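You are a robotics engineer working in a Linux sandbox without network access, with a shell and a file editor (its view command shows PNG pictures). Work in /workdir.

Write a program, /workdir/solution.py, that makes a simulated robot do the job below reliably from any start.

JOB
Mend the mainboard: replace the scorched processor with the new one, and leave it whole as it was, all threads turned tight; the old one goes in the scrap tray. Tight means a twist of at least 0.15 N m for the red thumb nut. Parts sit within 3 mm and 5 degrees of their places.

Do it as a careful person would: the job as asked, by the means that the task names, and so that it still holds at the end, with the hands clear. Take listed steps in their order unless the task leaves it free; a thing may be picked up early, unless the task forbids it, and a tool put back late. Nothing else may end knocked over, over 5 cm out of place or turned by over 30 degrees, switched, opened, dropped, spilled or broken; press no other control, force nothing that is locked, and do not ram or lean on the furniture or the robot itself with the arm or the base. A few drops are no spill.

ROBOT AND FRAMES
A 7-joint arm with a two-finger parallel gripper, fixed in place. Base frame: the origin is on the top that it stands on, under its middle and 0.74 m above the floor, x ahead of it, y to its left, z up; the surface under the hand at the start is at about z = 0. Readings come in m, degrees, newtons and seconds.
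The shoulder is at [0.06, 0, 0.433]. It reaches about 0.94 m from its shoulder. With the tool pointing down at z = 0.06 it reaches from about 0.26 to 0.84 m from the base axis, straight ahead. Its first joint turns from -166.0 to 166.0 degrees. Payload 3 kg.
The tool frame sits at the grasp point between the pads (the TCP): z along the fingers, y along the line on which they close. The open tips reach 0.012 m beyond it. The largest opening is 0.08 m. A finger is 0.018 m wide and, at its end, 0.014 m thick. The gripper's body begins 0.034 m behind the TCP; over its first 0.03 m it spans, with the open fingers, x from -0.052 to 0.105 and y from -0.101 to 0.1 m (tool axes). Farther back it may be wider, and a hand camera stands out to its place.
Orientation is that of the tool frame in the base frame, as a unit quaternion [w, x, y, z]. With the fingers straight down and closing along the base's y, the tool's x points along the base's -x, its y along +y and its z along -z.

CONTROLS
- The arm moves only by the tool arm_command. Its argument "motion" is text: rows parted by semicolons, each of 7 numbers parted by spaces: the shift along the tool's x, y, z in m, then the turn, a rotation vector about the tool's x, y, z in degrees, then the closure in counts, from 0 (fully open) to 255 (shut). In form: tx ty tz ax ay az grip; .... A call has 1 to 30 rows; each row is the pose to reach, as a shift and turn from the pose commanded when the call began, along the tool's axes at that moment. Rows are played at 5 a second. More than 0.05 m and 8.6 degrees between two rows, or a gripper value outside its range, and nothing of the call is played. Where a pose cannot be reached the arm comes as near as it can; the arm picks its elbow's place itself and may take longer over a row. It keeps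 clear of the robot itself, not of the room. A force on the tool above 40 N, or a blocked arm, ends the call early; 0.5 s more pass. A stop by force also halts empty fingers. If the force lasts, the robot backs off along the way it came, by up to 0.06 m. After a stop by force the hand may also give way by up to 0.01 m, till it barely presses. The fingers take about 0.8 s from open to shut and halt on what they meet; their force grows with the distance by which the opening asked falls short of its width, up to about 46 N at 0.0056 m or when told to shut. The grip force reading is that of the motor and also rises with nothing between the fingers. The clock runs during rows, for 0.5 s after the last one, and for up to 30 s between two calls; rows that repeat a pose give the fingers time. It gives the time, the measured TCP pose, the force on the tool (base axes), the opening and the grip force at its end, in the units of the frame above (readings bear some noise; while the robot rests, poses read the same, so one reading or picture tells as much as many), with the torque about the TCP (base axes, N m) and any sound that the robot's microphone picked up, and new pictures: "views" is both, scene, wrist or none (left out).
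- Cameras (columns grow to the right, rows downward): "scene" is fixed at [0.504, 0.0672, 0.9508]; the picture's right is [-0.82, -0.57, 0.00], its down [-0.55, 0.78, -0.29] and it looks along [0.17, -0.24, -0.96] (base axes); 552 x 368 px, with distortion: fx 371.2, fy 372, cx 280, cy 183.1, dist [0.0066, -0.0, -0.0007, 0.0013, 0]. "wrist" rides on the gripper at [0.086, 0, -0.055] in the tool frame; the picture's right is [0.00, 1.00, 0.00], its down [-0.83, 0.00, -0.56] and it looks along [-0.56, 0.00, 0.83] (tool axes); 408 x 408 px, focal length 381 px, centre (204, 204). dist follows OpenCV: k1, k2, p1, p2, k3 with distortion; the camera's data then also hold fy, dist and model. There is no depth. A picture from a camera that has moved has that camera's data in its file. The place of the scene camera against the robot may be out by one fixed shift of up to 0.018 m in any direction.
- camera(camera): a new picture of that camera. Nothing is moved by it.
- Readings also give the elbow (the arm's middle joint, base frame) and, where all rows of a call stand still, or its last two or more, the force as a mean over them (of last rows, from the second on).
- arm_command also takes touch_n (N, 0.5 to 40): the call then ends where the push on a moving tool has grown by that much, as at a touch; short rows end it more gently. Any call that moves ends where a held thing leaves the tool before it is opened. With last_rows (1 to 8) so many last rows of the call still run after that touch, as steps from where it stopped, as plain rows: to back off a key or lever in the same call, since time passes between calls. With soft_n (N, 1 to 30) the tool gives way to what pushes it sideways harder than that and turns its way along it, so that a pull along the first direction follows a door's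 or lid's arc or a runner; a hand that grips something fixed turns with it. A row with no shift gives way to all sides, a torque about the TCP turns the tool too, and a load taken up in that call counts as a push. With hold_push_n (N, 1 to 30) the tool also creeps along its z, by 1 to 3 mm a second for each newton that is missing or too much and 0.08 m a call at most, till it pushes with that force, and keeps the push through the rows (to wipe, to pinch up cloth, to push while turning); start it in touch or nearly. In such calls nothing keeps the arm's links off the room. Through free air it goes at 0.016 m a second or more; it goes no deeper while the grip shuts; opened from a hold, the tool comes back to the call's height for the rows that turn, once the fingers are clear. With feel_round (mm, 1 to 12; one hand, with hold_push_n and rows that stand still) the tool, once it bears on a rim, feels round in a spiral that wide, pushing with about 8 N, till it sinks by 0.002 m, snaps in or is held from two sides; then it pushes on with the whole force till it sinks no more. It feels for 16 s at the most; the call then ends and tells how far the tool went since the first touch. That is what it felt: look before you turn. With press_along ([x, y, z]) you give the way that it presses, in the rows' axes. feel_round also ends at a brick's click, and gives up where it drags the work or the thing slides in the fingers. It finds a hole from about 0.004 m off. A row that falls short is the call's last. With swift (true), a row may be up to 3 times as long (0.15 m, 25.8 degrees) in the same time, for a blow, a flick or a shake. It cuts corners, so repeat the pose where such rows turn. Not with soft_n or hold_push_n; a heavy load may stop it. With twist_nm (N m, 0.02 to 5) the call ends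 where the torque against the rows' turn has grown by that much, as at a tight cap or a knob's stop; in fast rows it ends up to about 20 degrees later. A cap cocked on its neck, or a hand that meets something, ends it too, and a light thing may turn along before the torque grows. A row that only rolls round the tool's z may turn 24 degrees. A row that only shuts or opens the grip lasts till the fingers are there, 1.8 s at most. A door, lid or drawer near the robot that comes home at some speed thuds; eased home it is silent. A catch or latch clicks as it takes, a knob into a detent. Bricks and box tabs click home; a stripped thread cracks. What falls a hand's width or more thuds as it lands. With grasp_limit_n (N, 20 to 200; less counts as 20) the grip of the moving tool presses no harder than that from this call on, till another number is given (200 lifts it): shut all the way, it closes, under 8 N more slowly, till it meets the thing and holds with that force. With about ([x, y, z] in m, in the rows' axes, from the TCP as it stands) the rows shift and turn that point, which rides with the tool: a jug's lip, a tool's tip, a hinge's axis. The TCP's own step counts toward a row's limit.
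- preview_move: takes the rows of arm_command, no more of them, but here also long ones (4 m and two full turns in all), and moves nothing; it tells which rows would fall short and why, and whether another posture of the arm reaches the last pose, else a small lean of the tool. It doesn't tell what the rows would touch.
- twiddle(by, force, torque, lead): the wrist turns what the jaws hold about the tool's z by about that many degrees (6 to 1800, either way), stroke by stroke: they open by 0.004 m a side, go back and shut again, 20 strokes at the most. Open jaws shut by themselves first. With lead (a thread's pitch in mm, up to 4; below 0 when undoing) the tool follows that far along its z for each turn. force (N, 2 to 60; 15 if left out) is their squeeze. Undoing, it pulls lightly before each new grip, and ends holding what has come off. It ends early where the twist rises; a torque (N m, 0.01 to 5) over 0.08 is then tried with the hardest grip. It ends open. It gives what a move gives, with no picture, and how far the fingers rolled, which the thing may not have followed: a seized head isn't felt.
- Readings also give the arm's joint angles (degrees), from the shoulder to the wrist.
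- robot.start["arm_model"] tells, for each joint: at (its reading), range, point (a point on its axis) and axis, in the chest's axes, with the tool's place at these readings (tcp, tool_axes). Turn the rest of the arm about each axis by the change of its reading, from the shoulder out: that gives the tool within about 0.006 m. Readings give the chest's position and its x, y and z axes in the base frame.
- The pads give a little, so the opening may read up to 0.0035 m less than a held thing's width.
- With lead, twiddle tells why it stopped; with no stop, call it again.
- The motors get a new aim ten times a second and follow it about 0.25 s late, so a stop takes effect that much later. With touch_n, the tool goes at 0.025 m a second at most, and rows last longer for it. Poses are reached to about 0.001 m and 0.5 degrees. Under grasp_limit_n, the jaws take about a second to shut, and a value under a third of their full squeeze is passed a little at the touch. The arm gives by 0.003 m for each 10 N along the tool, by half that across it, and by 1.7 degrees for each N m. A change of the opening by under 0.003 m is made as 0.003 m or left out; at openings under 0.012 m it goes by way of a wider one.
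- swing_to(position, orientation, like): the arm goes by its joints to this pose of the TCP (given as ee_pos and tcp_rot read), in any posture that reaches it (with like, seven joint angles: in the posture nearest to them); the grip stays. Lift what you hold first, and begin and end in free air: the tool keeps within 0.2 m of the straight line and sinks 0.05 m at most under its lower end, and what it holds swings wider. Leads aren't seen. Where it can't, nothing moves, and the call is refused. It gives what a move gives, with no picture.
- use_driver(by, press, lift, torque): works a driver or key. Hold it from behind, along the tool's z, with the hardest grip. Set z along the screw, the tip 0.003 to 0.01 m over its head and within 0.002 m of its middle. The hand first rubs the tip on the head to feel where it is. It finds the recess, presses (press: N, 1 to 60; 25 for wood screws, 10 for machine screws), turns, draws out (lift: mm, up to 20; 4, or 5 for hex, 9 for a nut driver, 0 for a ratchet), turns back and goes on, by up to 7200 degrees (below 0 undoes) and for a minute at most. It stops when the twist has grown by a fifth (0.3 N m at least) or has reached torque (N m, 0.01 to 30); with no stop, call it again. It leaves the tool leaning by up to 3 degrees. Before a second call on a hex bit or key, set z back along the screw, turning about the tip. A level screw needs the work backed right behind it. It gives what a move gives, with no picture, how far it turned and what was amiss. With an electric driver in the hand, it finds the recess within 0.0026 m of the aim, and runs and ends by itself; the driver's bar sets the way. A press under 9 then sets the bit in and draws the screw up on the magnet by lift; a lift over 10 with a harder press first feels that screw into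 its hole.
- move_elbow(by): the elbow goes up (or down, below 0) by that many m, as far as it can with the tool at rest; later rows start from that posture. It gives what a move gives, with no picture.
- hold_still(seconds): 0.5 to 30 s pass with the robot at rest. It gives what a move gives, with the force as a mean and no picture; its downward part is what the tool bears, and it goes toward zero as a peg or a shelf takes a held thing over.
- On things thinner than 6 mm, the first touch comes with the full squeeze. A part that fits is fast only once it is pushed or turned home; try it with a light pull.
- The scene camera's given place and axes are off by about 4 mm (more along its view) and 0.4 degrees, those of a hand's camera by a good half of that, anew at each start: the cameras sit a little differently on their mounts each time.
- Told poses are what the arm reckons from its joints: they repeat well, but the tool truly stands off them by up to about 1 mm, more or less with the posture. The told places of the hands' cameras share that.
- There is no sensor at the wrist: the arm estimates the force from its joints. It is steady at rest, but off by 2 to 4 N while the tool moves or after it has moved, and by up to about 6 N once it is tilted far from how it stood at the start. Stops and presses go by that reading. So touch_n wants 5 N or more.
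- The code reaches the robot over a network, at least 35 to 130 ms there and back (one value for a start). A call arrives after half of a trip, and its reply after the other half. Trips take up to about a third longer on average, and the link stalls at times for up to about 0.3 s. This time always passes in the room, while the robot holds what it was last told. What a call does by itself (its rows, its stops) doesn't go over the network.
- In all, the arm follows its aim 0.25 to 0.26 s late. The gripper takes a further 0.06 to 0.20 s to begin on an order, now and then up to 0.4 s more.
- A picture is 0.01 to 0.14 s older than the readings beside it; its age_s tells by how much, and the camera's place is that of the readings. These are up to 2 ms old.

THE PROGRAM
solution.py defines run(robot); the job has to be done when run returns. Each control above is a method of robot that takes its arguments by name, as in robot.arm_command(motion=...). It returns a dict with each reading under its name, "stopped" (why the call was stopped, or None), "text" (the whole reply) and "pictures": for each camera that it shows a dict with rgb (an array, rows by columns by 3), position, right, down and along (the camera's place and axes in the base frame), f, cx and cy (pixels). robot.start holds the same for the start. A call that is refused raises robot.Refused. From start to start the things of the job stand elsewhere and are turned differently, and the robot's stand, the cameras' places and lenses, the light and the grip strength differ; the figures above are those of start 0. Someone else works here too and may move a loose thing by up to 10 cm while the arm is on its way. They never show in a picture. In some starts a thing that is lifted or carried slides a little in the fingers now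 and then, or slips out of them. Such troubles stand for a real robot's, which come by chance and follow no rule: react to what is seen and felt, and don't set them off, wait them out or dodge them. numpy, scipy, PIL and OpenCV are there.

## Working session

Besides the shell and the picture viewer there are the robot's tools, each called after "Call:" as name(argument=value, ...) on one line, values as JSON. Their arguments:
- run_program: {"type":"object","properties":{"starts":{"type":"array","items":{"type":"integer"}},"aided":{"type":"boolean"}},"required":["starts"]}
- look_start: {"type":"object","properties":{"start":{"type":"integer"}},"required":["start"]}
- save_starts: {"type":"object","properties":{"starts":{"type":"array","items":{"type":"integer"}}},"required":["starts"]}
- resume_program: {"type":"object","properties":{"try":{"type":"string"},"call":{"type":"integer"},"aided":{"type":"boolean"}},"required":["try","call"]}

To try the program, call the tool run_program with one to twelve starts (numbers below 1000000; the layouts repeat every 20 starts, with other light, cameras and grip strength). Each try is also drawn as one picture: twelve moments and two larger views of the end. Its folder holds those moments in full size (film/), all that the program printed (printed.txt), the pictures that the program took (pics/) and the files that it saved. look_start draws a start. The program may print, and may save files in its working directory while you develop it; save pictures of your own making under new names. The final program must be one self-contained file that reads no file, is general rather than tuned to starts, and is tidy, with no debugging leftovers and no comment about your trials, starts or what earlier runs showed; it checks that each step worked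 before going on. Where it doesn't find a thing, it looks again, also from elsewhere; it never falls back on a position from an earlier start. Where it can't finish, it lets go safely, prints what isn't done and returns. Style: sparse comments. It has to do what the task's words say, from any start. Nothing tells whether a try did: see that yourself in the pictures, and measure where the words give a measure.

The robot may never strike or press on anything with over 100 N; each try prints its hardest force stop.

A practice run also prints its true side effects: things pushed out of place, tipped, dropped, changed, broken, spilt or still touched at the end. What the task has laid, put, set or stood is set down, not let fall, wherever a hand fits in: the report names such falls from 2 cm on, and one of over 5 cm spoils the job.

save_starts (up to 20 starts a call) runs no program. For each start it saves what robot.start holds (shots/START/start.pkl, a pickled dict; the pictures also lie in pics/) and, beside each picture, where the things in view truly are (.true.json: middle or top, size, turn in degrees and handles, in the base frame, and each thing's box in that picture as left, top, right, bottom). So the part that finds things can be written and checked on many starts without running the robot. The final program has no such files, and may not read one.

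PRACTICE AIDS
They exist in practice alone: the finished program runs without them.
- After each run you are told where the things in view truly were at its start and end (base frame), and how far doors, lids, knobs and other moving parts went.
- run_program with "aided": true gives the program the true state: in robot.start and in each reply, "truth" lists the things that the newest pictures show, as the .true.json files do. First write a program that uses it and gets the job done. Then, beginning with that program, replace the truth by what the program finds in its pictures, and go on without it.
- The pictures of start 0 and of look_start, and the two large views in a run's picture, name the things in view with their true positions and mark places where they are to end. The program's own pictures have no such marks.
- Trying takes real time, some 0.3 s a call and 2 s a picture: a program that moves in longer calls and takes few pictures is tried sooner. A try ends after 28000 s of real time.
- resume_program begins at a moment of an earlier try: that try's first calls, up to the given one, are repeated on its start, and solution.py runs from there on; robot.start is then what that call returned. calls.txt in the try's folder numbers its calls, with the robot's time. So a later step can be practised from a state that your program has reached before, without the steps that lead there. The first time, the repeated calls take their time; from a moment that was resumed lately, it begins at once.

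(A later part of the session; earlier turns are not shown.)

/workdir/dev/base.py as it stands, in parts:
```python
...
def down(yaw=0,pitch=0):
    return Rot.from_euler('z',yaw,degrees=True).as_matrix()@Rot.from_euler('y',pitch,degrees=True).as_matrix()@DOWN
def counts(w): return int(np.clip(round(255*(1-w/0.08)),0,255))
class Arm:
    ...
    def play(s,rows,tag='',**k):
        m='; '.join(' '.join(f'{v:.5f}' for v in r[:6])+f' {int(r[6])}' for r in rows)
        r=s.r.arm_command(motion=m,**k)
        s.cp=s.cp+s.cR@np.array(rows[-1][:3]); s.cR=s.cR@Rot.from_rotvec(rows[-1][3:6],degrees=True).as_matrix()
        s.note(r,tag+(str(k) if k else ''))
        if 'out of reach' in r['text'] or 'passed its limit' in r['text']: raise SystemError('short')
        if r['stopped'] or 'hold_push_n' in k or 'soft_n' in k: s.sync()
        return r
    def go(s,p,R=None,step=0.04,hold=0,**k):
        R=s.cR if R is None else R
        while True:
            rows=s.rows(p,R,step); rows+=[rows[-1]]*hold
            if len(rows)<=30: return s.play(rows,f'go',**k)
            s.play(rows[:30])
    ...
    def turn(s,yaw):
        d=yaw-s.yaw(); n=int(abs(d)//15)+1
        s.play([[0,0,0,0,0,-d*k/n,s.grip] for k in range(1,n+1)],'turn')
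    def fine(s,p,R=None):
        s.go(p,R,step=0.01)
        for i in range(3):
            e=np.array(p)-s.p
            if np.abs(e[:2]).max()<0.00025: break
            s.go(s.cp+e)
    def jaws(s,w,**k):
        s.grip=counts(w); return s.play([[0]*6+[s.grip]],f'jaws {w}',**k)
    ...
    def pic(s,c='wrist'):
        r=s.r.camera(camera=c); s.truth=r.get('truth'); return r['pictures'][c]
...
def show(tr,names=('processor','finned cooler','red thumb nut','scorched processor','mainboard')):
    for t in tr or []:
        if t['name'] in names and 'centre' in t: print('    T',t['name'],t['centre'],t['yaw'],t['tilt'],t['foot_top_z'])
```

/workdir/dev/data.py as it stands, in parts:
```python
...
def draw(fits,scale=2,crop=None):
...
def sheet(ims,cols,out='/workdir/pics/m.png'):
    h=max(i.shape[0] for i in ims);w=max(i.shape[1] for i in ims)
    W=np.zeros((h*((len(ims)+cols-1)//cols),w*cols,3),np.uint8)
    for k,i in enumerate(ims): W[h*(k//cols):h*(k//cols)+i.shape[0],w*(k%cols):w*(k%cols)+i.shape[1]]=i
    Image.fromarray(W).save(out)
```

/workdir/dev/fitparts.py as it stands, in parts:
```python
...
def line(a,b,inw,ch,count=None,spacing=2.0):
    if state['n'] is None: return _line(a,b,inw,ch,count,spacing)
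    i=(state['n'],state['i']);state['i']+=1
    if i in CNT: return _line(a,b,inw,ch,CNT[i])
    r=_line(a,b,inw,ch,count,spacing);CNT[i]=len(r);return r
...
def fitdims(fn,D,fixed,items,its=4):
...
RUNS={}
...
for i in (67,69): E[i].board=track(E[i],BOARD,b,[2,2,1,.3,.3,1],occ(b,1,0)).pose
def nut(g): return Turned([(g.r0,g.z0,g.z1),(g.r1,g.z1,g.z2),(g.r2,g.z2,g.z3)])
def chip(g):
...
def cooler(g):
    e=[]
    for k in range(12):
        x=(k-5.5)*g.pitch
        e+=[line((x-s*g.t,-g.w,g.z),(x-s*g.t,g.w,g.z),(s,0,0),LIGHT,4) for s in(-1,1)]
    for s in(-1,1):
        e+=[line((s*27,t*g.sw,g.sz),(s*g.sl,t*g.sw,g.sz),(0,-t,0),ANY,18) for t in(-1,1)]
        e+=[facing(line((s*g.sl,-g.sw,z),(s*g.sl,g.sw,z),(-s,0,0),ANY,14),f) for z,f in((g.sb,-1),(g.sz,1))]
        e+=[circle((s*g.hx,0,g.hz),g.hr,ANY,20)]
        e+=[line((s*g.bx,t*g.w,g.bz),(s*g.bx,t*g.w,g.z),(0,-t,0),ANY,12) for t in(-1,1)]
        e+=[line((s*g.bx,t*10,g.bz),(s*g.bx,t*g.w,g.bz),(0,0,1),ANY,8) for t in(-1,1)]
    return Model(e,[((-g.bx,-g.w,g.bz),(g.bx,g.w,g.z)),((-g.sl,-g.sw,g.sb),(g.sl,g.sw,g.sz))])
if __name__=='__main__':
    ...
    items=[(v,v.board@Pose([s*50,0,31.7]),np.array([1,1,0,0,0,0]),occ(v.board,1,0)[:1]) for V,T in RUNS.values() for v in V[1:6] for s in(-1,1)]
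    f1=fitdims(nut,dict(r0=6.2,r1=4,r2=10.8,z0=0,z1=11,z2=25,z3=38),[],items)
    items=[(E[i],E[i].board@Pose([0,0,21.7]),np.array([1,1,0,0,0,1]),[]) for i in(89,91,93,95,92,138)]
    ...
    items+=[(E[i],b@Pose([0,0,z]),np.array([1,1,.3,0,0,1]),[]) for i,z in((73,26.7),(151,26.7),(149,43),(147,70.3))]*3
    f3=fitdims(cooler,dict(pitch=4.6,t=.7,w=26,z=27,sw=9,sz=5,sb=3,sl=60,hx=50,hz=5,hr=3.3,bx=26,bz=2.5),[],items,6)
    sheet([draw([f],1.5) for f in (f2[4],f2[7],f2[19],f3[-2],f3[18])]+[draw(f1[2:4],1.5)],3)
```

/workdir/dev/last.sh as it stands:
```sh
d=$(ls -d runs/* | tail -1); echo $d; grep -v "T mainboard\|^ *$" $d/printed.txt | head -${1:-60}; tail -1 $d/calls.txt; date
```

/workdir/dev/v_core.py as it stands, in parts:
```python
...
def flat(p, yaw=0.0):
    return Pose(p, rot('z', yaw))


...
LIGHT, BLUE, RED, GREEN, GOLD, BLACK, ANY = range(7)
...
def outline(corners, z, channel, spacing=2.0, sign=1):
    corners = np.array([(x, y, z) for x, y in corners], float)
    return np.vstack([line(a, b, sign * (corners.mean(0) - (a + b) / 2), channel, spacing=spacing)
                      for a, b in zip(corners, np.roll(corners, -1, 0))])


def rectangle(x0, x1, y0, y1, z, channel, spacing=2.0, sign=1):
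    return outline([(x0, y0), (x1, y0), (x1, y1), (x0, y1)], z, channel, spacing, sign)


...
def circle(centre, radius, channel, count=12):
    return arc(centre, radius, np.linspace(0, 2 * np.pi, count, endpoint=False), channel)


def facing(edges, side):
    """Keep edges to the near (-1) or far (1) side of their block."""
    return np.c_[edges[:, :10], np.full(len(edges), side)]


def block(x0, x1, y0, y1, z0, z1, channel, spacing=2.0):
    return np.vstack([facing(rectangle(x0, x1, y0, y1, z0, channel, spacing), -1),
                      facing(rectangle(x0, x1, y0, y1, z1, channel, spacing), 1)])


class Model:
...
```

View /workdir/pics/m.png

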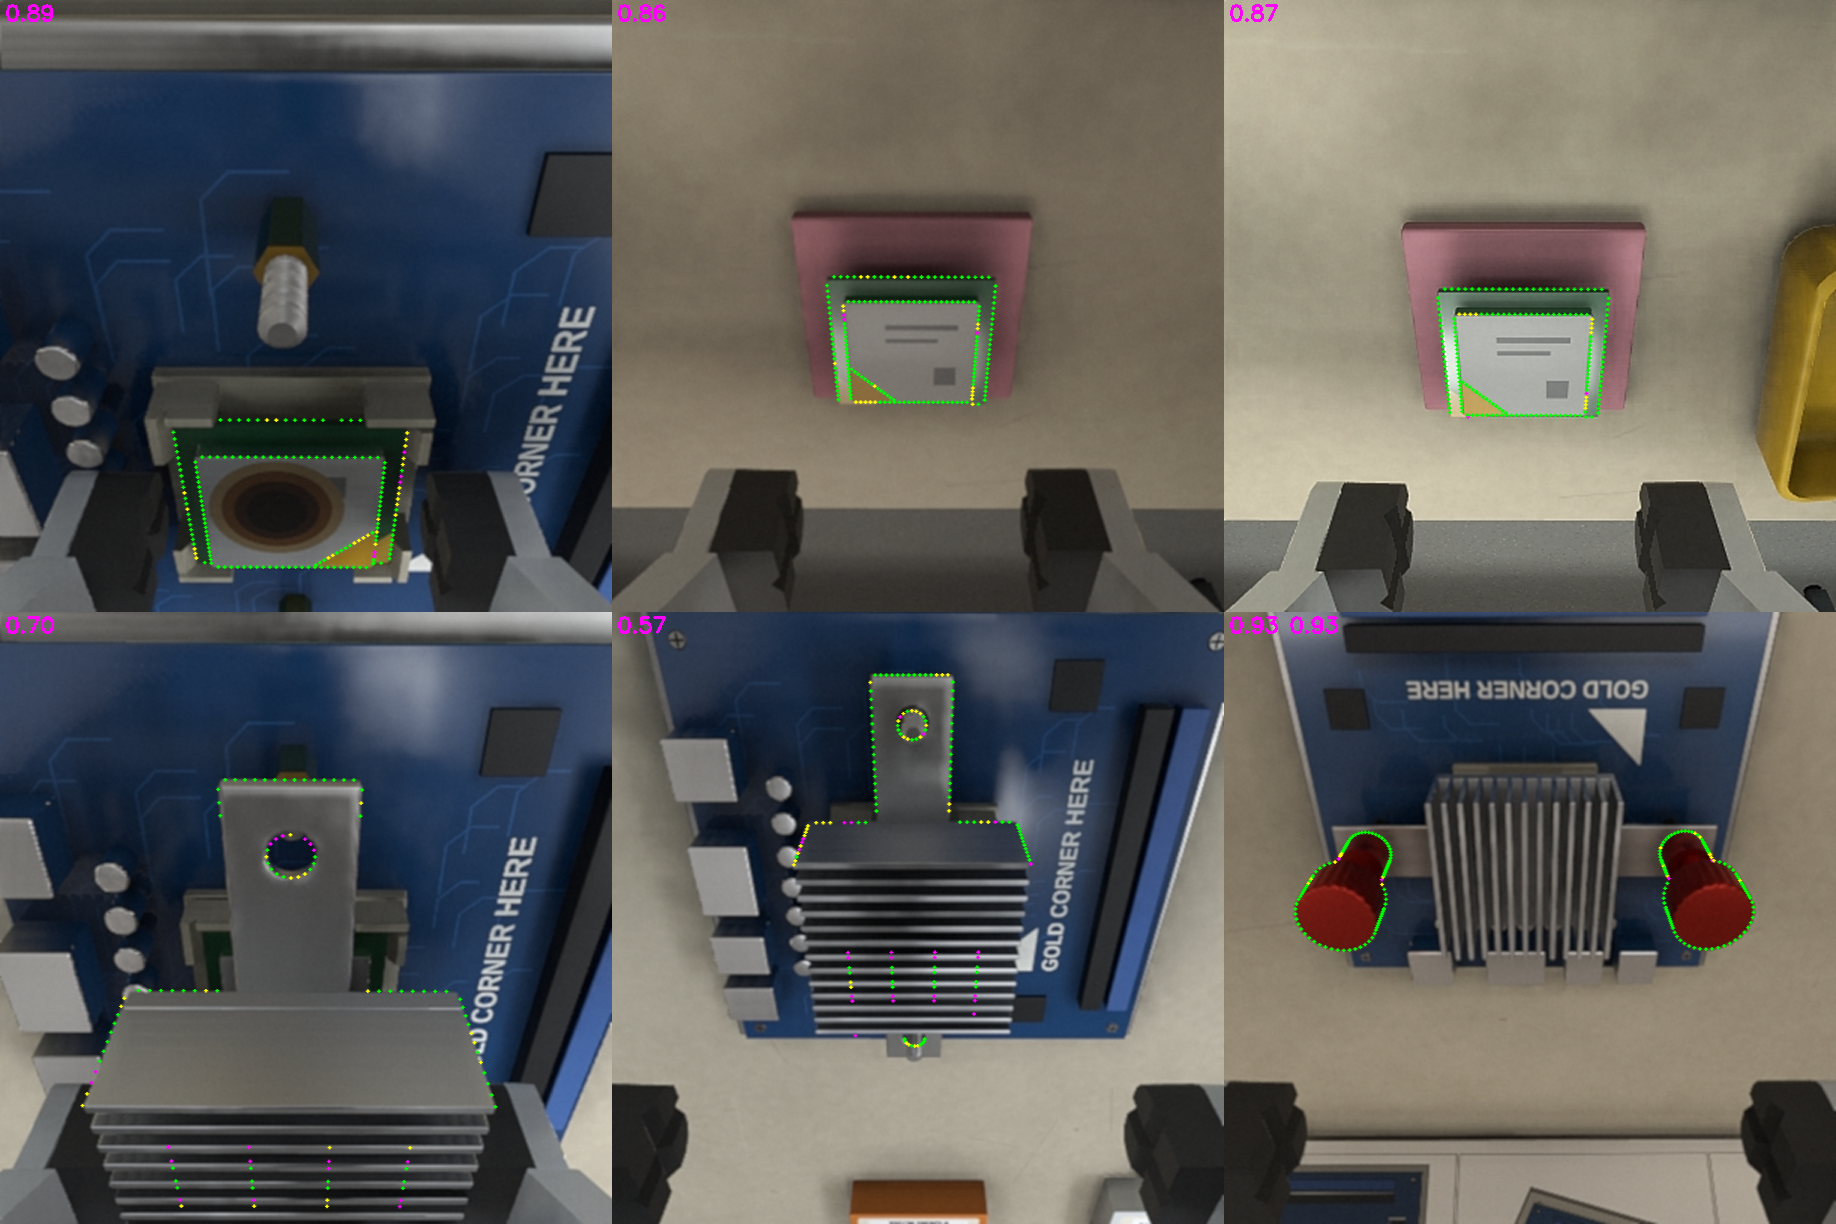

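```bash
cd /workdir/dev; cat > v_models.py <<'E'


# ---------------------------------------------------------------- the parts

PORTS = [(-44, -28), (-15, 7), (15, 29), (35, 49)]
BOARD = Model(
    [rectangle(-70, 70, -62, 78, 13.6, BLUE, 4),
     outline([(37.4, 40), (37.4, 21.75), (19.2, 40)], 13.6, LIGHT, 1.5),
     facing(line((-50, 57, 13.6), (50, 57, 13.6), (0, 1, 0), BLACK, 24), -1),
     facing(line((-50, 57, 20.1), (50, 57, 20.1), (0, 1, 0), BLACK, 24), 1)]
    + [block(x - 6, x + 6, 34.2, 46.2, 13.6, 15.2, BLACK, 1.5) for x in (-54, 54)]
    + [circle((x, -35, 21.7), 3.07, LIGHT, 10) for x in range(-30, 31, 10)]
    + [rectangle(a, b, -60.8, -45, 25.6, LIGHT, 2.5) for a, b in PORTS],
    [((a, -60.8, 13), (b, -45, 25.5)) for a, b in PORTS]
    + [((-50, 57, 13), (50, 72, 20)), ((-24, -24, 13), (24, 24, 27)),
       ((46, -4, 13), (54, 4, 41)), ((-54, -4, 13), (-46, 4, 41))])
E
python3 - <<'E'
s=open('fitparts.py').read()
s=s.replace("[((-g.bx,-g.w,g.bz),(g.bx,g.w,g.z)),((-g.sl,-g.sw,g.sb),(g.sl,g.sw,g.sz))]","[((-25.5,-25.5,4),(25.5,25.5,g.z-.2))]")
s=s.replace("e+=[circle((s*g.hx,0,g.hz),g.hr,ANY,20)]","e+=[facing(circle((s*g.hx,0,z),g.hr,ANY,20),f) for z,f in((g.hz,-1),(g.hz2,1))]")
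s=s.replace("hz=5,","hz=5,hz2=5,").replace("bz=2.5),[]","bz=3),['hx','sl']").replace("pitch=4.6,t=.7","pitch=4.59,t=.75").replace("r0=6.2","r0=7").replace("z1=11,z2=25","z1=10,z2=26")
s=s.replace("    sheet([draw([f],1.5) for f in (f2[4],f2[7],f2[19],f3[-2],f3[18])]+[draw(f1[2:4],1.5)],3)","""    items=[(V[11],flat(np.array(T['scrap tray']['centre'])*[1e3,1e3,0],T['scrap tray']['yaw']),np.array([1,1,0,0,0,1]),[]) for V,T in RUNS.values()]
    def tray(g):
        return Model([facing(line(np.array(a)*[x,y,z],np.array(b)*[x,y,z],-np.add(a,b)*[1,1,0],GOLD,20),f) for x,y,z,f in((g.x0,g.y0,0,-1),(g.x,g.y,22,1)) for a,b in[((s,-.75,1),(s,.75,1)) for s in(-1,1)]+[((-.8,s,1),(.8,s,1)) for s in(-1,1)]],[])
    f4=fitdims(tray,dict(x0=45,y0=37.5,x=45,y=37.5),[],items)
    sheet([draw([f],1.3) for f in (f3[-1],f3[-2],f3[18],f3[1],f3[6],f4[1])],3)""")
open('fitparts.py','w').write(s)
E
python3 fitparts.py
```

```text
10 mount [ 0.71  0.85 -0.51  0.01  0.1   0.04] board [ 0.45  0.16 -0.05  0.05 -0.    0.14] sd [0.11 0.22 0.2  0.17 0.14 0.08]
19 mount [-1.24 -2.46 -2.23 -0.01  0.27  0.21] board [ 0.89  0.31 -0.02  0.03 -0.02  0.19] sd [0.14 0.25 0.19 0.16 0.1  0.03]
4 mount [ 1.15  1.64 -0.72 -0.15  0.19  0.09] board [ 0.03  0.81 -0.08  0.03 -0.01  0.07] sd [0.12 0.07 0.18 0.1  0.08 0.04]
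17 mount [ 0.63  3.38 -1.78  0.28  0.15  0.08] board [ 0.57 -0.46 -0.18  0.04 -0.02 -0.36] sd [0.21 0.31 0.27 0.18 0.06 0.05]
7 mount [ 0.89 -0.32  1.89  0.39  0.1   0.02] board [ 0.54  0.27  0.09  0.06 -0.03  0.08] sd [0.12 0.12 0.11 0.12 0.05 0.07]
8 mount [-0.53  0.09 -1.2  -0.2   0.17  0.14] board [ 0.25 -0.04 -0.06  0.04  0.   -0.06] sd [0.16 0.15 0.2  0.13 0.04 0.08]
[1.83 0.05 0.24 0.   0.12 0.02] [ 529.75 -252.88    0.01] 0.013927833883850691
nut score [0.67 0.74 0.87 0.94] rms 0.54
{'r0': 7.05, 'r1': 4.0, 'r2': 10.64, 'z0': -0.18, 'z1': 10.26, 'z2': 25.43, 'z3': 37.32}
pose mean [ 0.   0.1  0.  -0.   0.   0. ] sd [0.14 0.19 0.   0.   0.   0.  ]
chip score [0.84 0.85 0.9  0.96] rms 0.33
{'s': 18.75, 'z0': 0.46, 'z1': 1.74, 'l': 15.08, 'z2': 4.92, 'g': 3.64}
pose mean [ 0.42  0.2   0.07  0.   -0.    0.01] sd [0.36 0.41 0.24 0.   0.   0.17]
cooler score [0.47 0.49 0.56 0.75] rms 0.64
{'pitch': 4.68, 't': 0.77, 'w': 26.12, 'z': 26.42, 'sw': 9.14, 'sz': 4.43, 'sb': 2.98, 'sl': 60.0, 'hx': 50.0, 'hz': 4.35, 'hz2': 4.64, 'hr': 3.36, 'bx': 26.04, 'bz': 2.39}
pose mean [ 0.65 -0.11 -0.07  0.    0.    0.13] sd [0.47 0.25 0.1  0.   0.   0.15]
tray score [0.53 0.74 0.94 0.94] rms 0.28
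{'x0': 43.84, 'y0': 36.2, 'x': 44.81, 'y': 37.37}
pose mean [-0.11 -0.08 -0.    0.   -0.   -0.14] sd [0.72 0.14 0.   0.   0.   0.35]
```

View /workdir/pics/m.png

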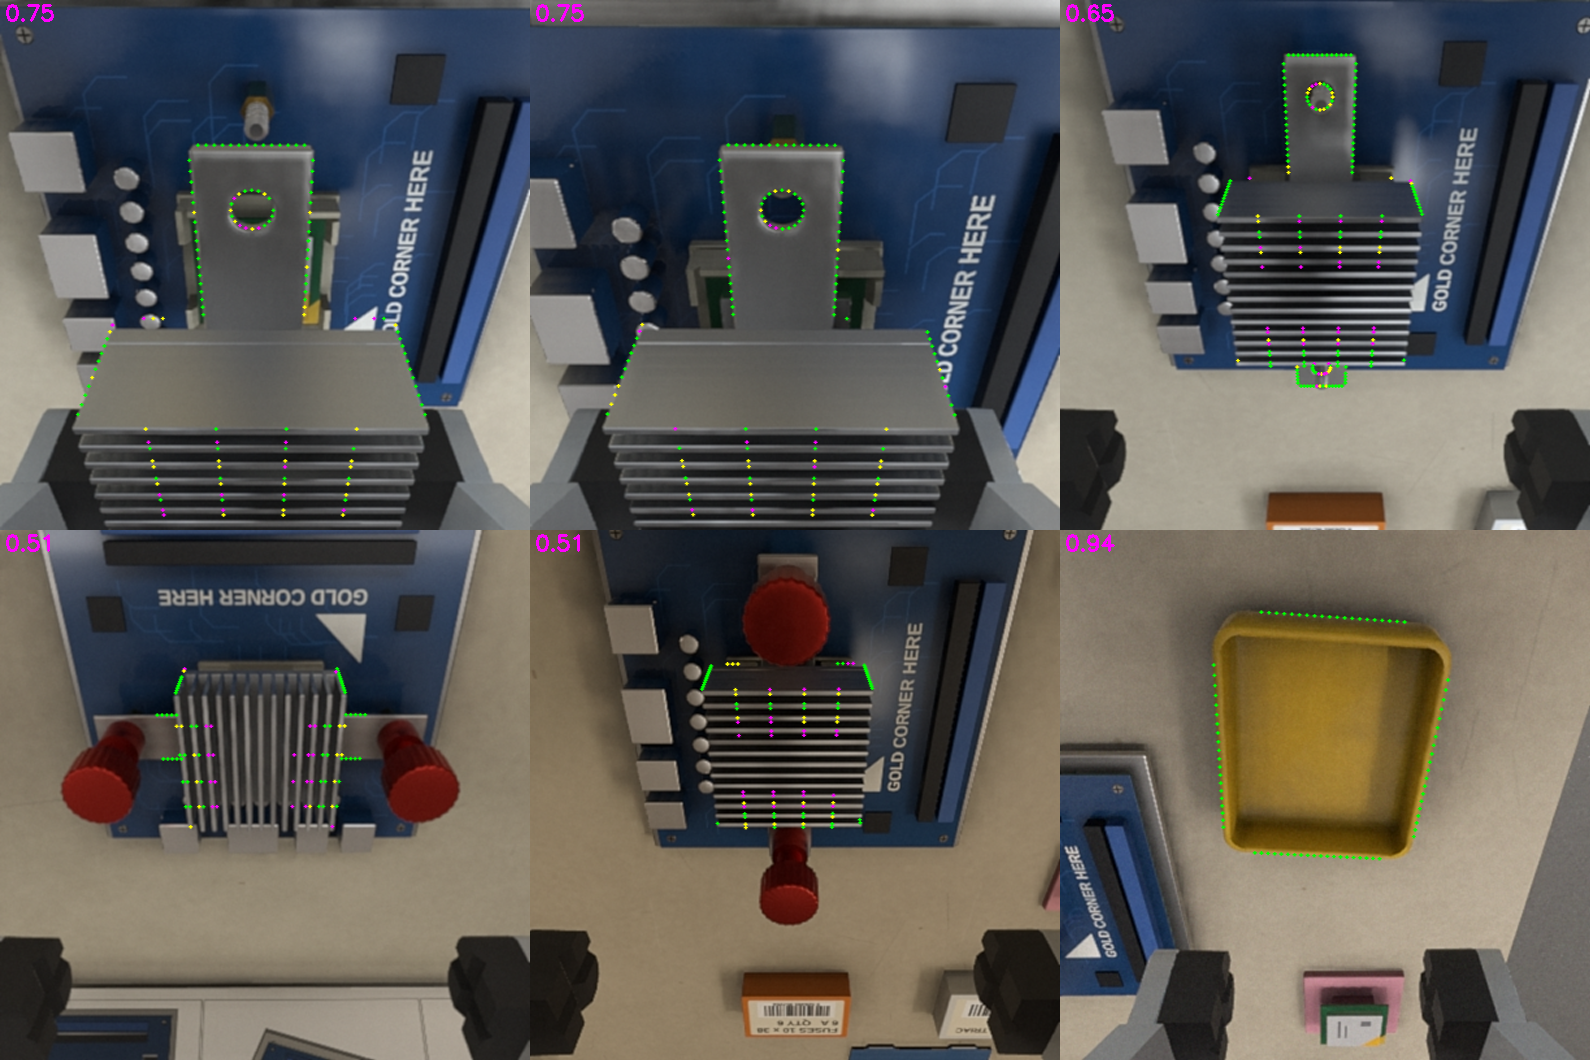

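```bash
cd /workdir/dev; sed -i 's/range(12):/range(13):/; s/(k-5.5)/(k-6)/; s/pitch=4.59,t=.75/pitch=4.2,t=.6/; s/(g.r2,g.z2,g.z3)\])/(g.r2,g.z2,g.z3),(g.r3,g.z3,g.z4)])/; s/z2=26,z3=38)/z2=26,z3=37,z4=38,r3=10)/; s/hz=5,hz2=5,/hz=5,hz2=4,/' fitparts.py; sed -i 's/    sheet(\[draw(\[f\],1.3) for f in (f3\[-1\].*/    sheet([draw([f],1.3) for f in (f3[-2],f3[18],f3[1])],3)/' fitparts.py; python3 fitparts.py | tail -12
```

```text
nut score [0.65 0.81 0.91 0.96] rms 0.52
{'r0': 7.04, 'r1': 4.0, 'r2': 10.61, 'z0': -0.27, 'z1': 10.29, 'z2': 25.27, 'z3': 37.35, 'z4': 37.35, 'r3': 10.63}
pose mean [-0.01  0.09 -0.   -0.    0.    0.  ] sd [0.14 0.19 0.   0.   0.   0.  ]
chip score [0.84 0.85 0.9  0.96] rms 0.33
{'s': 18.75, 'z0': 0.46, 'z1': 1.74, 'l': 15.08, 'z2': 4.92, 'g': 3.64}
pose mean [ 0.42  0.2   0.07  0.   -0.    0.01] sd [0.36 0.41 0.24 0.   0.   0.17]
cooler score [0.8  0.8  0.89 0.96] rms 0.41
{'pitch': 4.22, 't': 0.82, 'w': 25.91, 'z': 27.24, 'sw': 9.08, 'sz': 4.72, 'sb': 4.61, 'sl': 60.0, 'hx': 50.0, 'hz': 5.5, 'hz2': 4.07, 'hr': 3.35, 'bx': 26.08, 'bz': 3.28}
pose mean [ 0.22 -0.09  0.02  0.    0.    0.04] sd [0.35 0.3  0.1  0.   0.   0.12]
tray score [0.53 0.74 0.94 0.94] rms 0.28
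{'x0': 43.84, 'y0': 36.2, 'x': 44.81, 'y': 37.37}
pose mean [-0.11 -0.08 -0.    0.   -0.   -0.14] sd [0.72 0.14 0.   0.   0.   0.35]
```

View /workdir/pics/m.png

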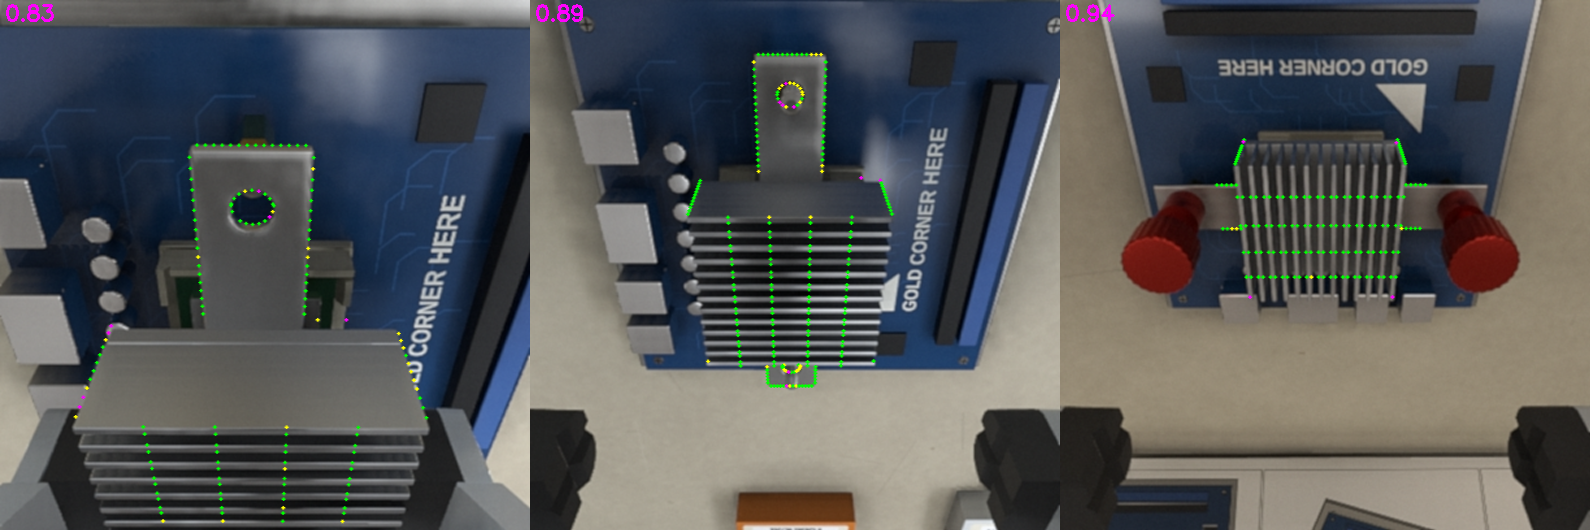

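```bash
cd /workdir
cat dev/base.py > solution.py; cat >> solution.py <<'E'
def run(robot):
    a=Arm(robot,0)
    X,Y=0.5298,-0.2528
    a.go([X,Y,0.046],down())
    a.jaws(0,grasp_limit_n=30)
    a.go([X,Y,0.062],step=0.003)
    a.go([X,Y,0.11])
    a.go([0.39,-0.12,0.11])
    a.go([0.39,-0.12,0.03])
    a.go([0.39,-0.12,0.012],step=0.001,touch_n=5)
    a.jaws(0.08)
    a.go([0.39,-0.12,0.09])
    a.grip=counts(0.046)
    a.go([X,Y,0.09],down(-90))
    a.fine([X,Y,0.042])
    a.go(a.cp+[0,0,-0.022],step=0.001,touch_n=5)
    a.pic()
    a.go(a.cp+[0,0,0.002])
    a.jaws(0,grasp_limit_n=20)
    a.go(a.cp+[0,0,0.012],step=0.002)
    for dx,dy in((0,0),(0,0.001),(0.001,0),(0,-0.002)):
        a.fine([X+dx,Y+dy,0.042])
        a.pic()
        a.go(a.cp+[0,0,-0.02],step=0.001,touch_n=5)
        a.pic(); show(a.truth,['scorched processor','mainboard'])
        a.go(a.cp+[0,0,0.010],step=0.002)
    a.fine([X,Y,0.042])
    a.go(a.cp+[0,0,-0.02],step=0.001,touch_n=5)
    a.jaws(0.046)
    a.go([X,Y,0.09])
    a.pic(); show(a.truth,['scorched processor','mainboard'])
    a.grip=0
    a.go([0.39,-0.12,0.09],down())
    a.fine([0.39,-0.12,0.020])
    a.jaws(0,grasp_limit_n=30)
    a.go([0.39,-0.12,0.09])
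    a.go([X,Y,0.09])
    a.fine([X,Y,0.063])
    a.go(a.cp+[0,0,-0.022],step=0.001,touch_n=5)
    a.jaws(0.08)
    a.go([X,Y,0.1])
    a.grip=counts(0.04)
    a.go([0.4795,-0.1003,0.1])
    a.fine([0.4793,-0.1003,0.0365])
    a.jaws(0,grasp_limit_n=30)
    a.go([0.48,-0.1,0.1])
    a.go([X-0.05,Y,0.1])
    for dy in(0.003,0.002,0.001,0):
        a.fine([X-0.05,Y+dy,0.082])
        a.go(a.cp+[0,0,-0.015],step=0.001,touch_n=5)
    a.pic(); show(a.truth,['red thumb nut'])
    o=counts(0.031)
    a.turn(-80)
    for i in range(22):
        a.jaws(0.031)
        a.play([[0,0,0,0,0,-22.5*k,o] for k in range(1,9)],'back')
        a.go([a.cp[0],a.cp[1],max(0.0685,a.cp[2]-0.00035)])
        a.jaws(0)
        if i<10:
            r=a.play([[0,0,0,0,0,22.5*k,255] for k in range(1,9)],'fwd',twist_nm=0.2)
        else:
            for j in range(6):
                r=a.play([[0,0,0,0,0,5*k,255] for k in range(1,7)],'fwd',twist_nm=0.25,grasp_limit_n=200)
                if r['stopped']: break
        if i>8: a.pic(); show(a.truth,['red thumb nut','finned cooler'])
        if r['stopped']: break
    for j in range(12):
        r=a.play([[0,0,0,0,0,1*k,255] for k in range(1,5)],'more')
    a.jaws(0.031)
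    a.pic(); show(a.truth)
    print('\n'*3000)
E
```

```text
(no output)
```

Call:
resume_program(try="006_start14", call=58, aided=true)

```text
start 14: the program ran to its end; ended at 680 s after 177 calls; force stops 0; side effects: none; picture: runs/010_start14/film.png
truly, at the start (base frame, m): processor middle [0.625, -0.085, 0.018], turned 180.0 degrees; finned cooler middle [0.53, -0.253, 0.04], turned -180.0 degrees; red thumb nut middle [0.58, -0.253, 0.051], turned -180.0 degrees; red thumb nut middle [0.48, -0.253, 0.051], turned -180.0 degrees; scrap tray top [0.371, -0.26, 0.004], turned -21.0 degrees; chip stand middle [0.625, -0.085, 0.008], turned 180.0 degrees; white triac carton middle [0.735, -0.12, 0.009], turned -90.0 degrees; cartridge fuse middle [0.27, -0.119, 0.011], turned -180.0 degrees
truly, at the end (base frame, m): processor middle [0.625, -0.085, 0.018], turned 180.0 degrees; finned cooler middle [0.53, -0.253, 0.04], turned -180.0 degrees; red thumb nut middle [0.539, -0.101, 0.019], turned -9.0 degrees; red thumb nut middle [0.479, -0.252, 0.051], turned 92.0 degrees; mainboard middle [0.529, -0.244, 0.02], turned -180.0 degrees; scrap tray middle [0.371, -0.26, 0.011], turned -21.0 degrees; chip stand middle [0.625, -0.085, 0.008], turned 180.0 degrees; orange fuse carton middle [0.735, -0.25, 0.009], turned -90.0 degrees; leaflet middle [0.56, -0.539, 0.133], turned 180.0 degrees; white triac carton middle [0.735, -0.12, 0.009], turned -90.0 degrees; dimmer cover middle [0.197, -0.345, 0.041], turned 180.0 degrees; blue mailer right inner wall middle [0.829, -0.159, 0.002], turned to 0.0 degrees (shut 90.0, open 0.0); blue mailer right wall top middle [0.862, -0.159, 0.002], turned to 0.0 degrees (shut 90.0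, open 0.0); blue mailer right back ear middle [0.905, -0.245, 0.002], turned to 0.0 degrees (shut 90.0, open 0.0); blue mailer right outer wall middle [0.896, -0.159, 0.002], turned to -0.0 degrees (shut 90.0, open 0.0); blue mailer right lid wing middle [0.916, -0.332, 0.002], turned to 0.0 degrees (shut 90.0, open 0.0)
truly, parts that move: blue mailer right inner wall turns from 90 (shut) to 0 (open) degrees: 0 at the start, 0 to 0 on the way, 0 at the end; blue mailer right wall top turns from 90 (shut) to 0 (open) degrees: 0 at the start, 0 to 0 on the way, 0 at the end; blue mailer right back ear turns from 90 (shut) to 0 (open) degrees: 0 at the start, 0 to 0 on the way, 0 at the end; blue mailer right outer wall turns from 90 (shut) to 0 (open) degrees: -0 at the start, -0 to -0 on the way, -0 at the end; blue mailer right lid wing turns from 90 (shut) to 0 (open) degrees: 0 at the start, 0 to 0 on the way, 0 at the end
```

```bash
cd /workdir; . dev/last.sh 400 | grep -v "^go |\|^jaws\|^back\|0.539, -0.101" | sed 's/err \[[^]]*\]//; s/{.*}//; s/|t [0-9.]*//; s/ \+/ /g' | cut -c1-150
```

```text
runs/010_start14
go p [ 390.5 -120.9 19.8] e [-0.1 0.2 -0.1] F [-0.4, -0.3, 2.1] T [0.25, -0.04, -0.01] w 0.052 25.0 | stopped in row 13: the force on the tool changed
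go p [ 529.9 -252.6 28.9] e [-89.8 -0.3 0. ] F [-0.1, 0.4, 1.6] T [0.08, 0.02, 0.09] w 0.0462 0.1 | stopped in row 16: the force on the tool changed b
go p [ 530.1 -252.5 30.9] e [-89.9 -0.4 0.1] F [0.0, 1.0, 1.3] T [0.07, 0.02, 0.14] w 0.0366 20.1 | stopped in row 13: the force on the tool changed b
 T scorched processor [0.53, -0.253, 0.024] -180.0 0 [0.022, 0.027]
go p [ 529.7 -252.3 32. ] e [-89.8 -0.3 0. ] F [-0.4, 0.3, 0.9] T [0.02, -0.13, 0.12] w 0.0366 20.2 | stopped in row 13: the force on the tool changed
 T scorched processor [0.53, -0.252, 0.025] -180.0 0 [0.023, 0.028]
go p [ 531.3 -252.8 33.2] e [-89.9 -0.3 0. ] F [-0.7, 0.3, 1.1] T [0.0, -0.12, 0.16] w 0.0366 20.5 | stopped in row 11: the force on the tool changed 
 T scorched processor [0.531, -0.253, 0.026] -180.0 0 [0.024, 0.029]
go p [ 530.4 -254.9 34.4] e [-89.8 -0.3 0. ] F [-0.4, 0.9, 0.4] T [0.04, 0.04, 0.01] w 0.0366 20.6 | stopped in row 11: the force on the tool changed 
 T scorched processor [0.53, -0.255, 0.028] -180.0 0 [0.025, 0.03]
go p [ 530. -252.1 30.8] e [-89.9 -0.3 0. ] F [0.6, -0.2, 1.7] T [0.09, -0.04, 0.2] w 0.0366 20.3 | stopped in row 13: the force on the tool changed b
 T scorched processor [0.53, -0.252, 0.024] -180.0 0 [0.022, 0.027]
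go p [ 529.9 -252.7 57.9] e [-0.1 0.1 -0.1] F [-1.1, -0.8, 2.0] T [0.19, -0.05, 0.07] w 0.052 24.9 | stopped in row 7: the force on the tool changed b
go p [ 479.5 -251.2 76.5] e [-0.1 0.1 -0.1] F [0.0, -0.4, 1.7] T [0.12, 0.05, 0.12] w 0.0212 25.4 | stopped in row 9: the force on the tool changed by
go p [ 479.8 -251.4 75.4] e [-0.1 0.2 -0.2] F [0.5, -1.9, -0.1] T [0.13, 0.09, -0.02] w 0.0212 24.9 | stopped in row 11: the force on the tool changed
go p [ 479.7 -252.2 73.4] e [-0.1 0.1 -0.1] F [-1.0, 0.0, 1.4] T [0.18, -0.17, 0.17] w 0.0212 25.6 | stopped in row 11: the force on the tool changed 
go p [ 479.6 -252.5 76.5] e [-0.1 0.2 -0.1] F [-0.4, 0.6, 1.7] T [0.34, 0.03, 0.02] w 0.0212 25.4 | stopped in row 9: the force on the tool changed by
 T red thumb nut [0.479, -0.252, 0.058] 172.0 2 [0.039, 0.078]
turn p [ 479.6 -252.6 76.7] e [-79.4 0.4 -0.3] F [-0.9, 0.5, 1.1] T [0.11, -0.12, -0.01] w 0.0212 24.9 | 
fwd p [ 478.7 -251.5 75.8] e [-79.9 0.4 0.3] F [-2.5, 3.7, 2.1] T [0.2, -0.21, 0.08] w 0.0209 28.0 | 
fwd p [ 479.1 -252.2 75.4] e [-80.5 0.2 -0. ] F [-2.0, 1.2, 0.9] T [0.14, -0.03, 0.06] w 0.0209 24.9 | 
fwd p [ 479.4 -252.4 75.3] e [-80.2 0.1 -0.1] F [0.1, 0.3, 0.6] T [0.23, -0.13, 0.07] w 0.0209 24.5 | 
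fwd p [ 479.6 -252. 75.1] e [-80.3 0.3 0.2] F [-3.4, 1.4, 0.7] T [0.19, 0.05, -0.02] w 0.0209 27.9 | 
fwd p [ 479.4 -252.4 74.7] e [-80.3 0.2 -0. ] F [-1.2, 0.3, 1.0] T [0.16, -0.25, 0.07] w 0.0209 25.3 | 
fwd p [ 479.5 -252.3 74.4] e [-80.2 0.1 -0.2] F [0.7, 1.1, 0.6] T [0.14, 0.0, -0.09] w 0.0209 28.9 | 
fwd p [ 479.7 -252.5 74.1] e [-80.1 0. -0. ] F [0.2, 1.3, 0.6] T [0.19, -0.19, 0.05] w 0.0209 27.7 | 
fwd p [ 479.5 -252.1 73.8] e [-80. 0.2 -0. ] F [0.1, 0.5, 0.3] T [0.2, -0.16, -0.02] w 0.0209 24.3 | 
fwd p [ 479.6 -252.1 73.4] e [-80.5 0.2 0.1] F [-3.0, 1.5, 1.6] T [0.13, -0.16, 0.02] w 0.0209 27.8 | 
fwd p [ 479.6 -252.5 73. ] e [-80.3 0.2 -0. ] F [-0.2, -0.2, 0.6] T [0.23, -0.03, -0.01] w 0.0209 28.0 | 
 T finned cooler [0.53, -0.253, 0.04] 180.0 0 [0.027, 0.054]
 T red thumb nut [0.479, -0.252, 0.051] 92.0 0 [0.032, 0.07]
fwd p [ 479.5 -252.9 73.2] e [70. 0.2 -0.1] F [0.2, 1.9, 0.7] T [0.06, -0.08, -0.07] w 0.0207 40.7 | 
fwd p [ 479.3 -252.8 73.1] e [40.1 0.1 0.1] F [-0.6, 1.4, 0.9] T [0.01, -0.01, -0.09] w 0.0207 41.1 | 
fwd p [ 479.3 -252.6 73.1] e [10. 0.2 0.2] F [-0.4, -0.4, 0.8] T [0.25, -0.02, -0.05] w 0.0207 40.9 | 
fwd p [ 479.3 -252.4 73. ] e [-20. 0.2 0. ] F [-1.3, -0.6, 0.8] T [0.16, -0.14, 0.13] w 0.0207 41.3 | 
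fwd p [ 479.4 -252.3 72.9] e [-50.1 0.2 0.2] F [0.0, 1.3, -0.1] T [0.07, -0.05, -0.01] w 0.0207 40.8 | 
fwd p [ 479.5 -252.2 72.9] e [-79.9 0.1 0.1] F [-0.8, 1.0, 0.2] T [-0.03, -0.18, 0.03] w 0.0207 41.6 | 
 T finned cooler [0.53, -0.253, 0.04] 180.0 0 [0.027, 0.054]
 T red thumb nut [0.479, -0.252, 0.051] -88.0 0 [0.032, 0.07]
fwd p [ 479.5 -252.7 73.2] e [70. 0.2 0. ] F [0.1, 0.7, 1.1] T [0.05, -0.09, -0.12] w 0.0207 42.3 | 
fwd p [ 479.5 -252.7 73.2] e [39.9 0. 0.1] F [-0.7, -0.1, 0.7] T [0.14, -0.22, 0.06] w 0.0207 42.0 | 
fwd p [ 479.4 -252.6 73.1] e [10.2 0.1 0.1] F [0.5, 0.8, 0.2] T [0.16, 0.09, -0.08] w 0.0207 42.3 | 
fwd p [ 479.5 -252.5 73. ] e [-19.9 0.1 0. ] F [-0.3, 1.5, 0.6] T [-0.01, -0.12, 0.01] w 0.0207 41.8 | 
fwd p [ 479.7 -252.4 72.9] e [-50.1 0. -0.1] F [-0.8, 1.1, 1.3] T [0.14, -0.15, -0.03] w 0.0207 41.7 | 
fwd p [ 479.7 -252.4 72.9] e [-67.8 0. 0.2] F [-1.3, 0.0, 0.5] T [0.07, -0.28, -0.09] w 0.0207 42.2 | stopped in row 5: the torque grew by the amount 
 T finned cooler [0.53, -0.253, 0.04] 180.0 0 [0.027, 0.054]
 T red thumb nut [0.479, -0.252, 0.051] 104.0 0 [0.032, 0.07]
more p [ 479.8 -252.4 72.9] e [-71.3 0. -0. ] F [-1.5, 0.0, 1.2] T [0.11, -0.26, 0.03] w 0.0207 42.1 | 
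more p [ 479.8 -252.4 72.9] e [-75.3 0. 0.2] F [0.1, 0.5, 1.1] T [0.15, -0.04, 0.21] w 0.0207 42.0 | 
more p [ 479.8 -252.4 72.9] e [-79.1 0. 0.2] F [-0.7, 0.9, 1.1] T [-0.09, -0.14, 0.25] w 0.0207 41.5 | 
more p [ 479.7 -252.1 72.9] e [-82.8 0. 0.2] F [-0.9, -0.4, 0.0] T [0.22, -0.19, 0.27] w 0.0207 41.8 | 
more p [ 479.7 -252.1 72.9] e [-87. 0. 0.2] F [-0.8, -0.9, 0.3] T [0.33, -0.21, 0.15] w 0.0205 41.5 | 
more p [ 479.7 -252. 73.1] e [-91.3 -0. 0.2] F [-0.7, -1.0, 0.9] T [0.3, -0.08, 0.08] w 0.0205 42.2 | 
more p [ 479.8 -252. 73.1] e [-95.2 -0. 0.2] F [-0.4, -0.6, 0.3] T [0.11, -0.04, 0.37] w 0.0207 42.1 | 
more p [ 479.8 -252.3 73.1] e [-99.1 0. -0. ] F [0.1, 1.6, 0.7] T [-0.02, -0.13, 0.35] w 0.0207 42.1 | 
more p [ 479.7 -252.6 73.1] e [-103.3 -0. 0.2] F [-0.5, 1.6, 0.7] T [0.15, -0.04, 0.18] w 0.0205 42.1 | 
more p [ 479.8 -252.5 73.2] e [-107.4 0. -0. ] F [-0.8, 0.3, 0.6] T [0.12, 0.01, 0.11] w 0.0205 42.2 | 
more p [ 479.7 -252.7 73.3] e [-111.2 -0.1 0.1] F [-0.5, 0.8, 0.6] T [0.15, 0.01, 0.16] w 0.0207 42.5 | 
more p [ 479.7 -252.6 73.3] e [-115. -0. 0.2] F [0.2, 0.1, 1.0] T [-0.03, -0.01, 0.28] w 0.0207 42.1 | 
 T processor [0.625, -0.085, 0.018] 180.0 0 [0.015, 0.02]
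 T finned cooler [0.53, -0.253, 0.04] -180.0 0 [0.026, 0.054]
 T red thumb nut [0.479, -0.252, 0.051] 92.0 0 [0.032, 0.07]
235 680.0 s camera
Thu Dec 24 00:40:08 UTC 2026
```

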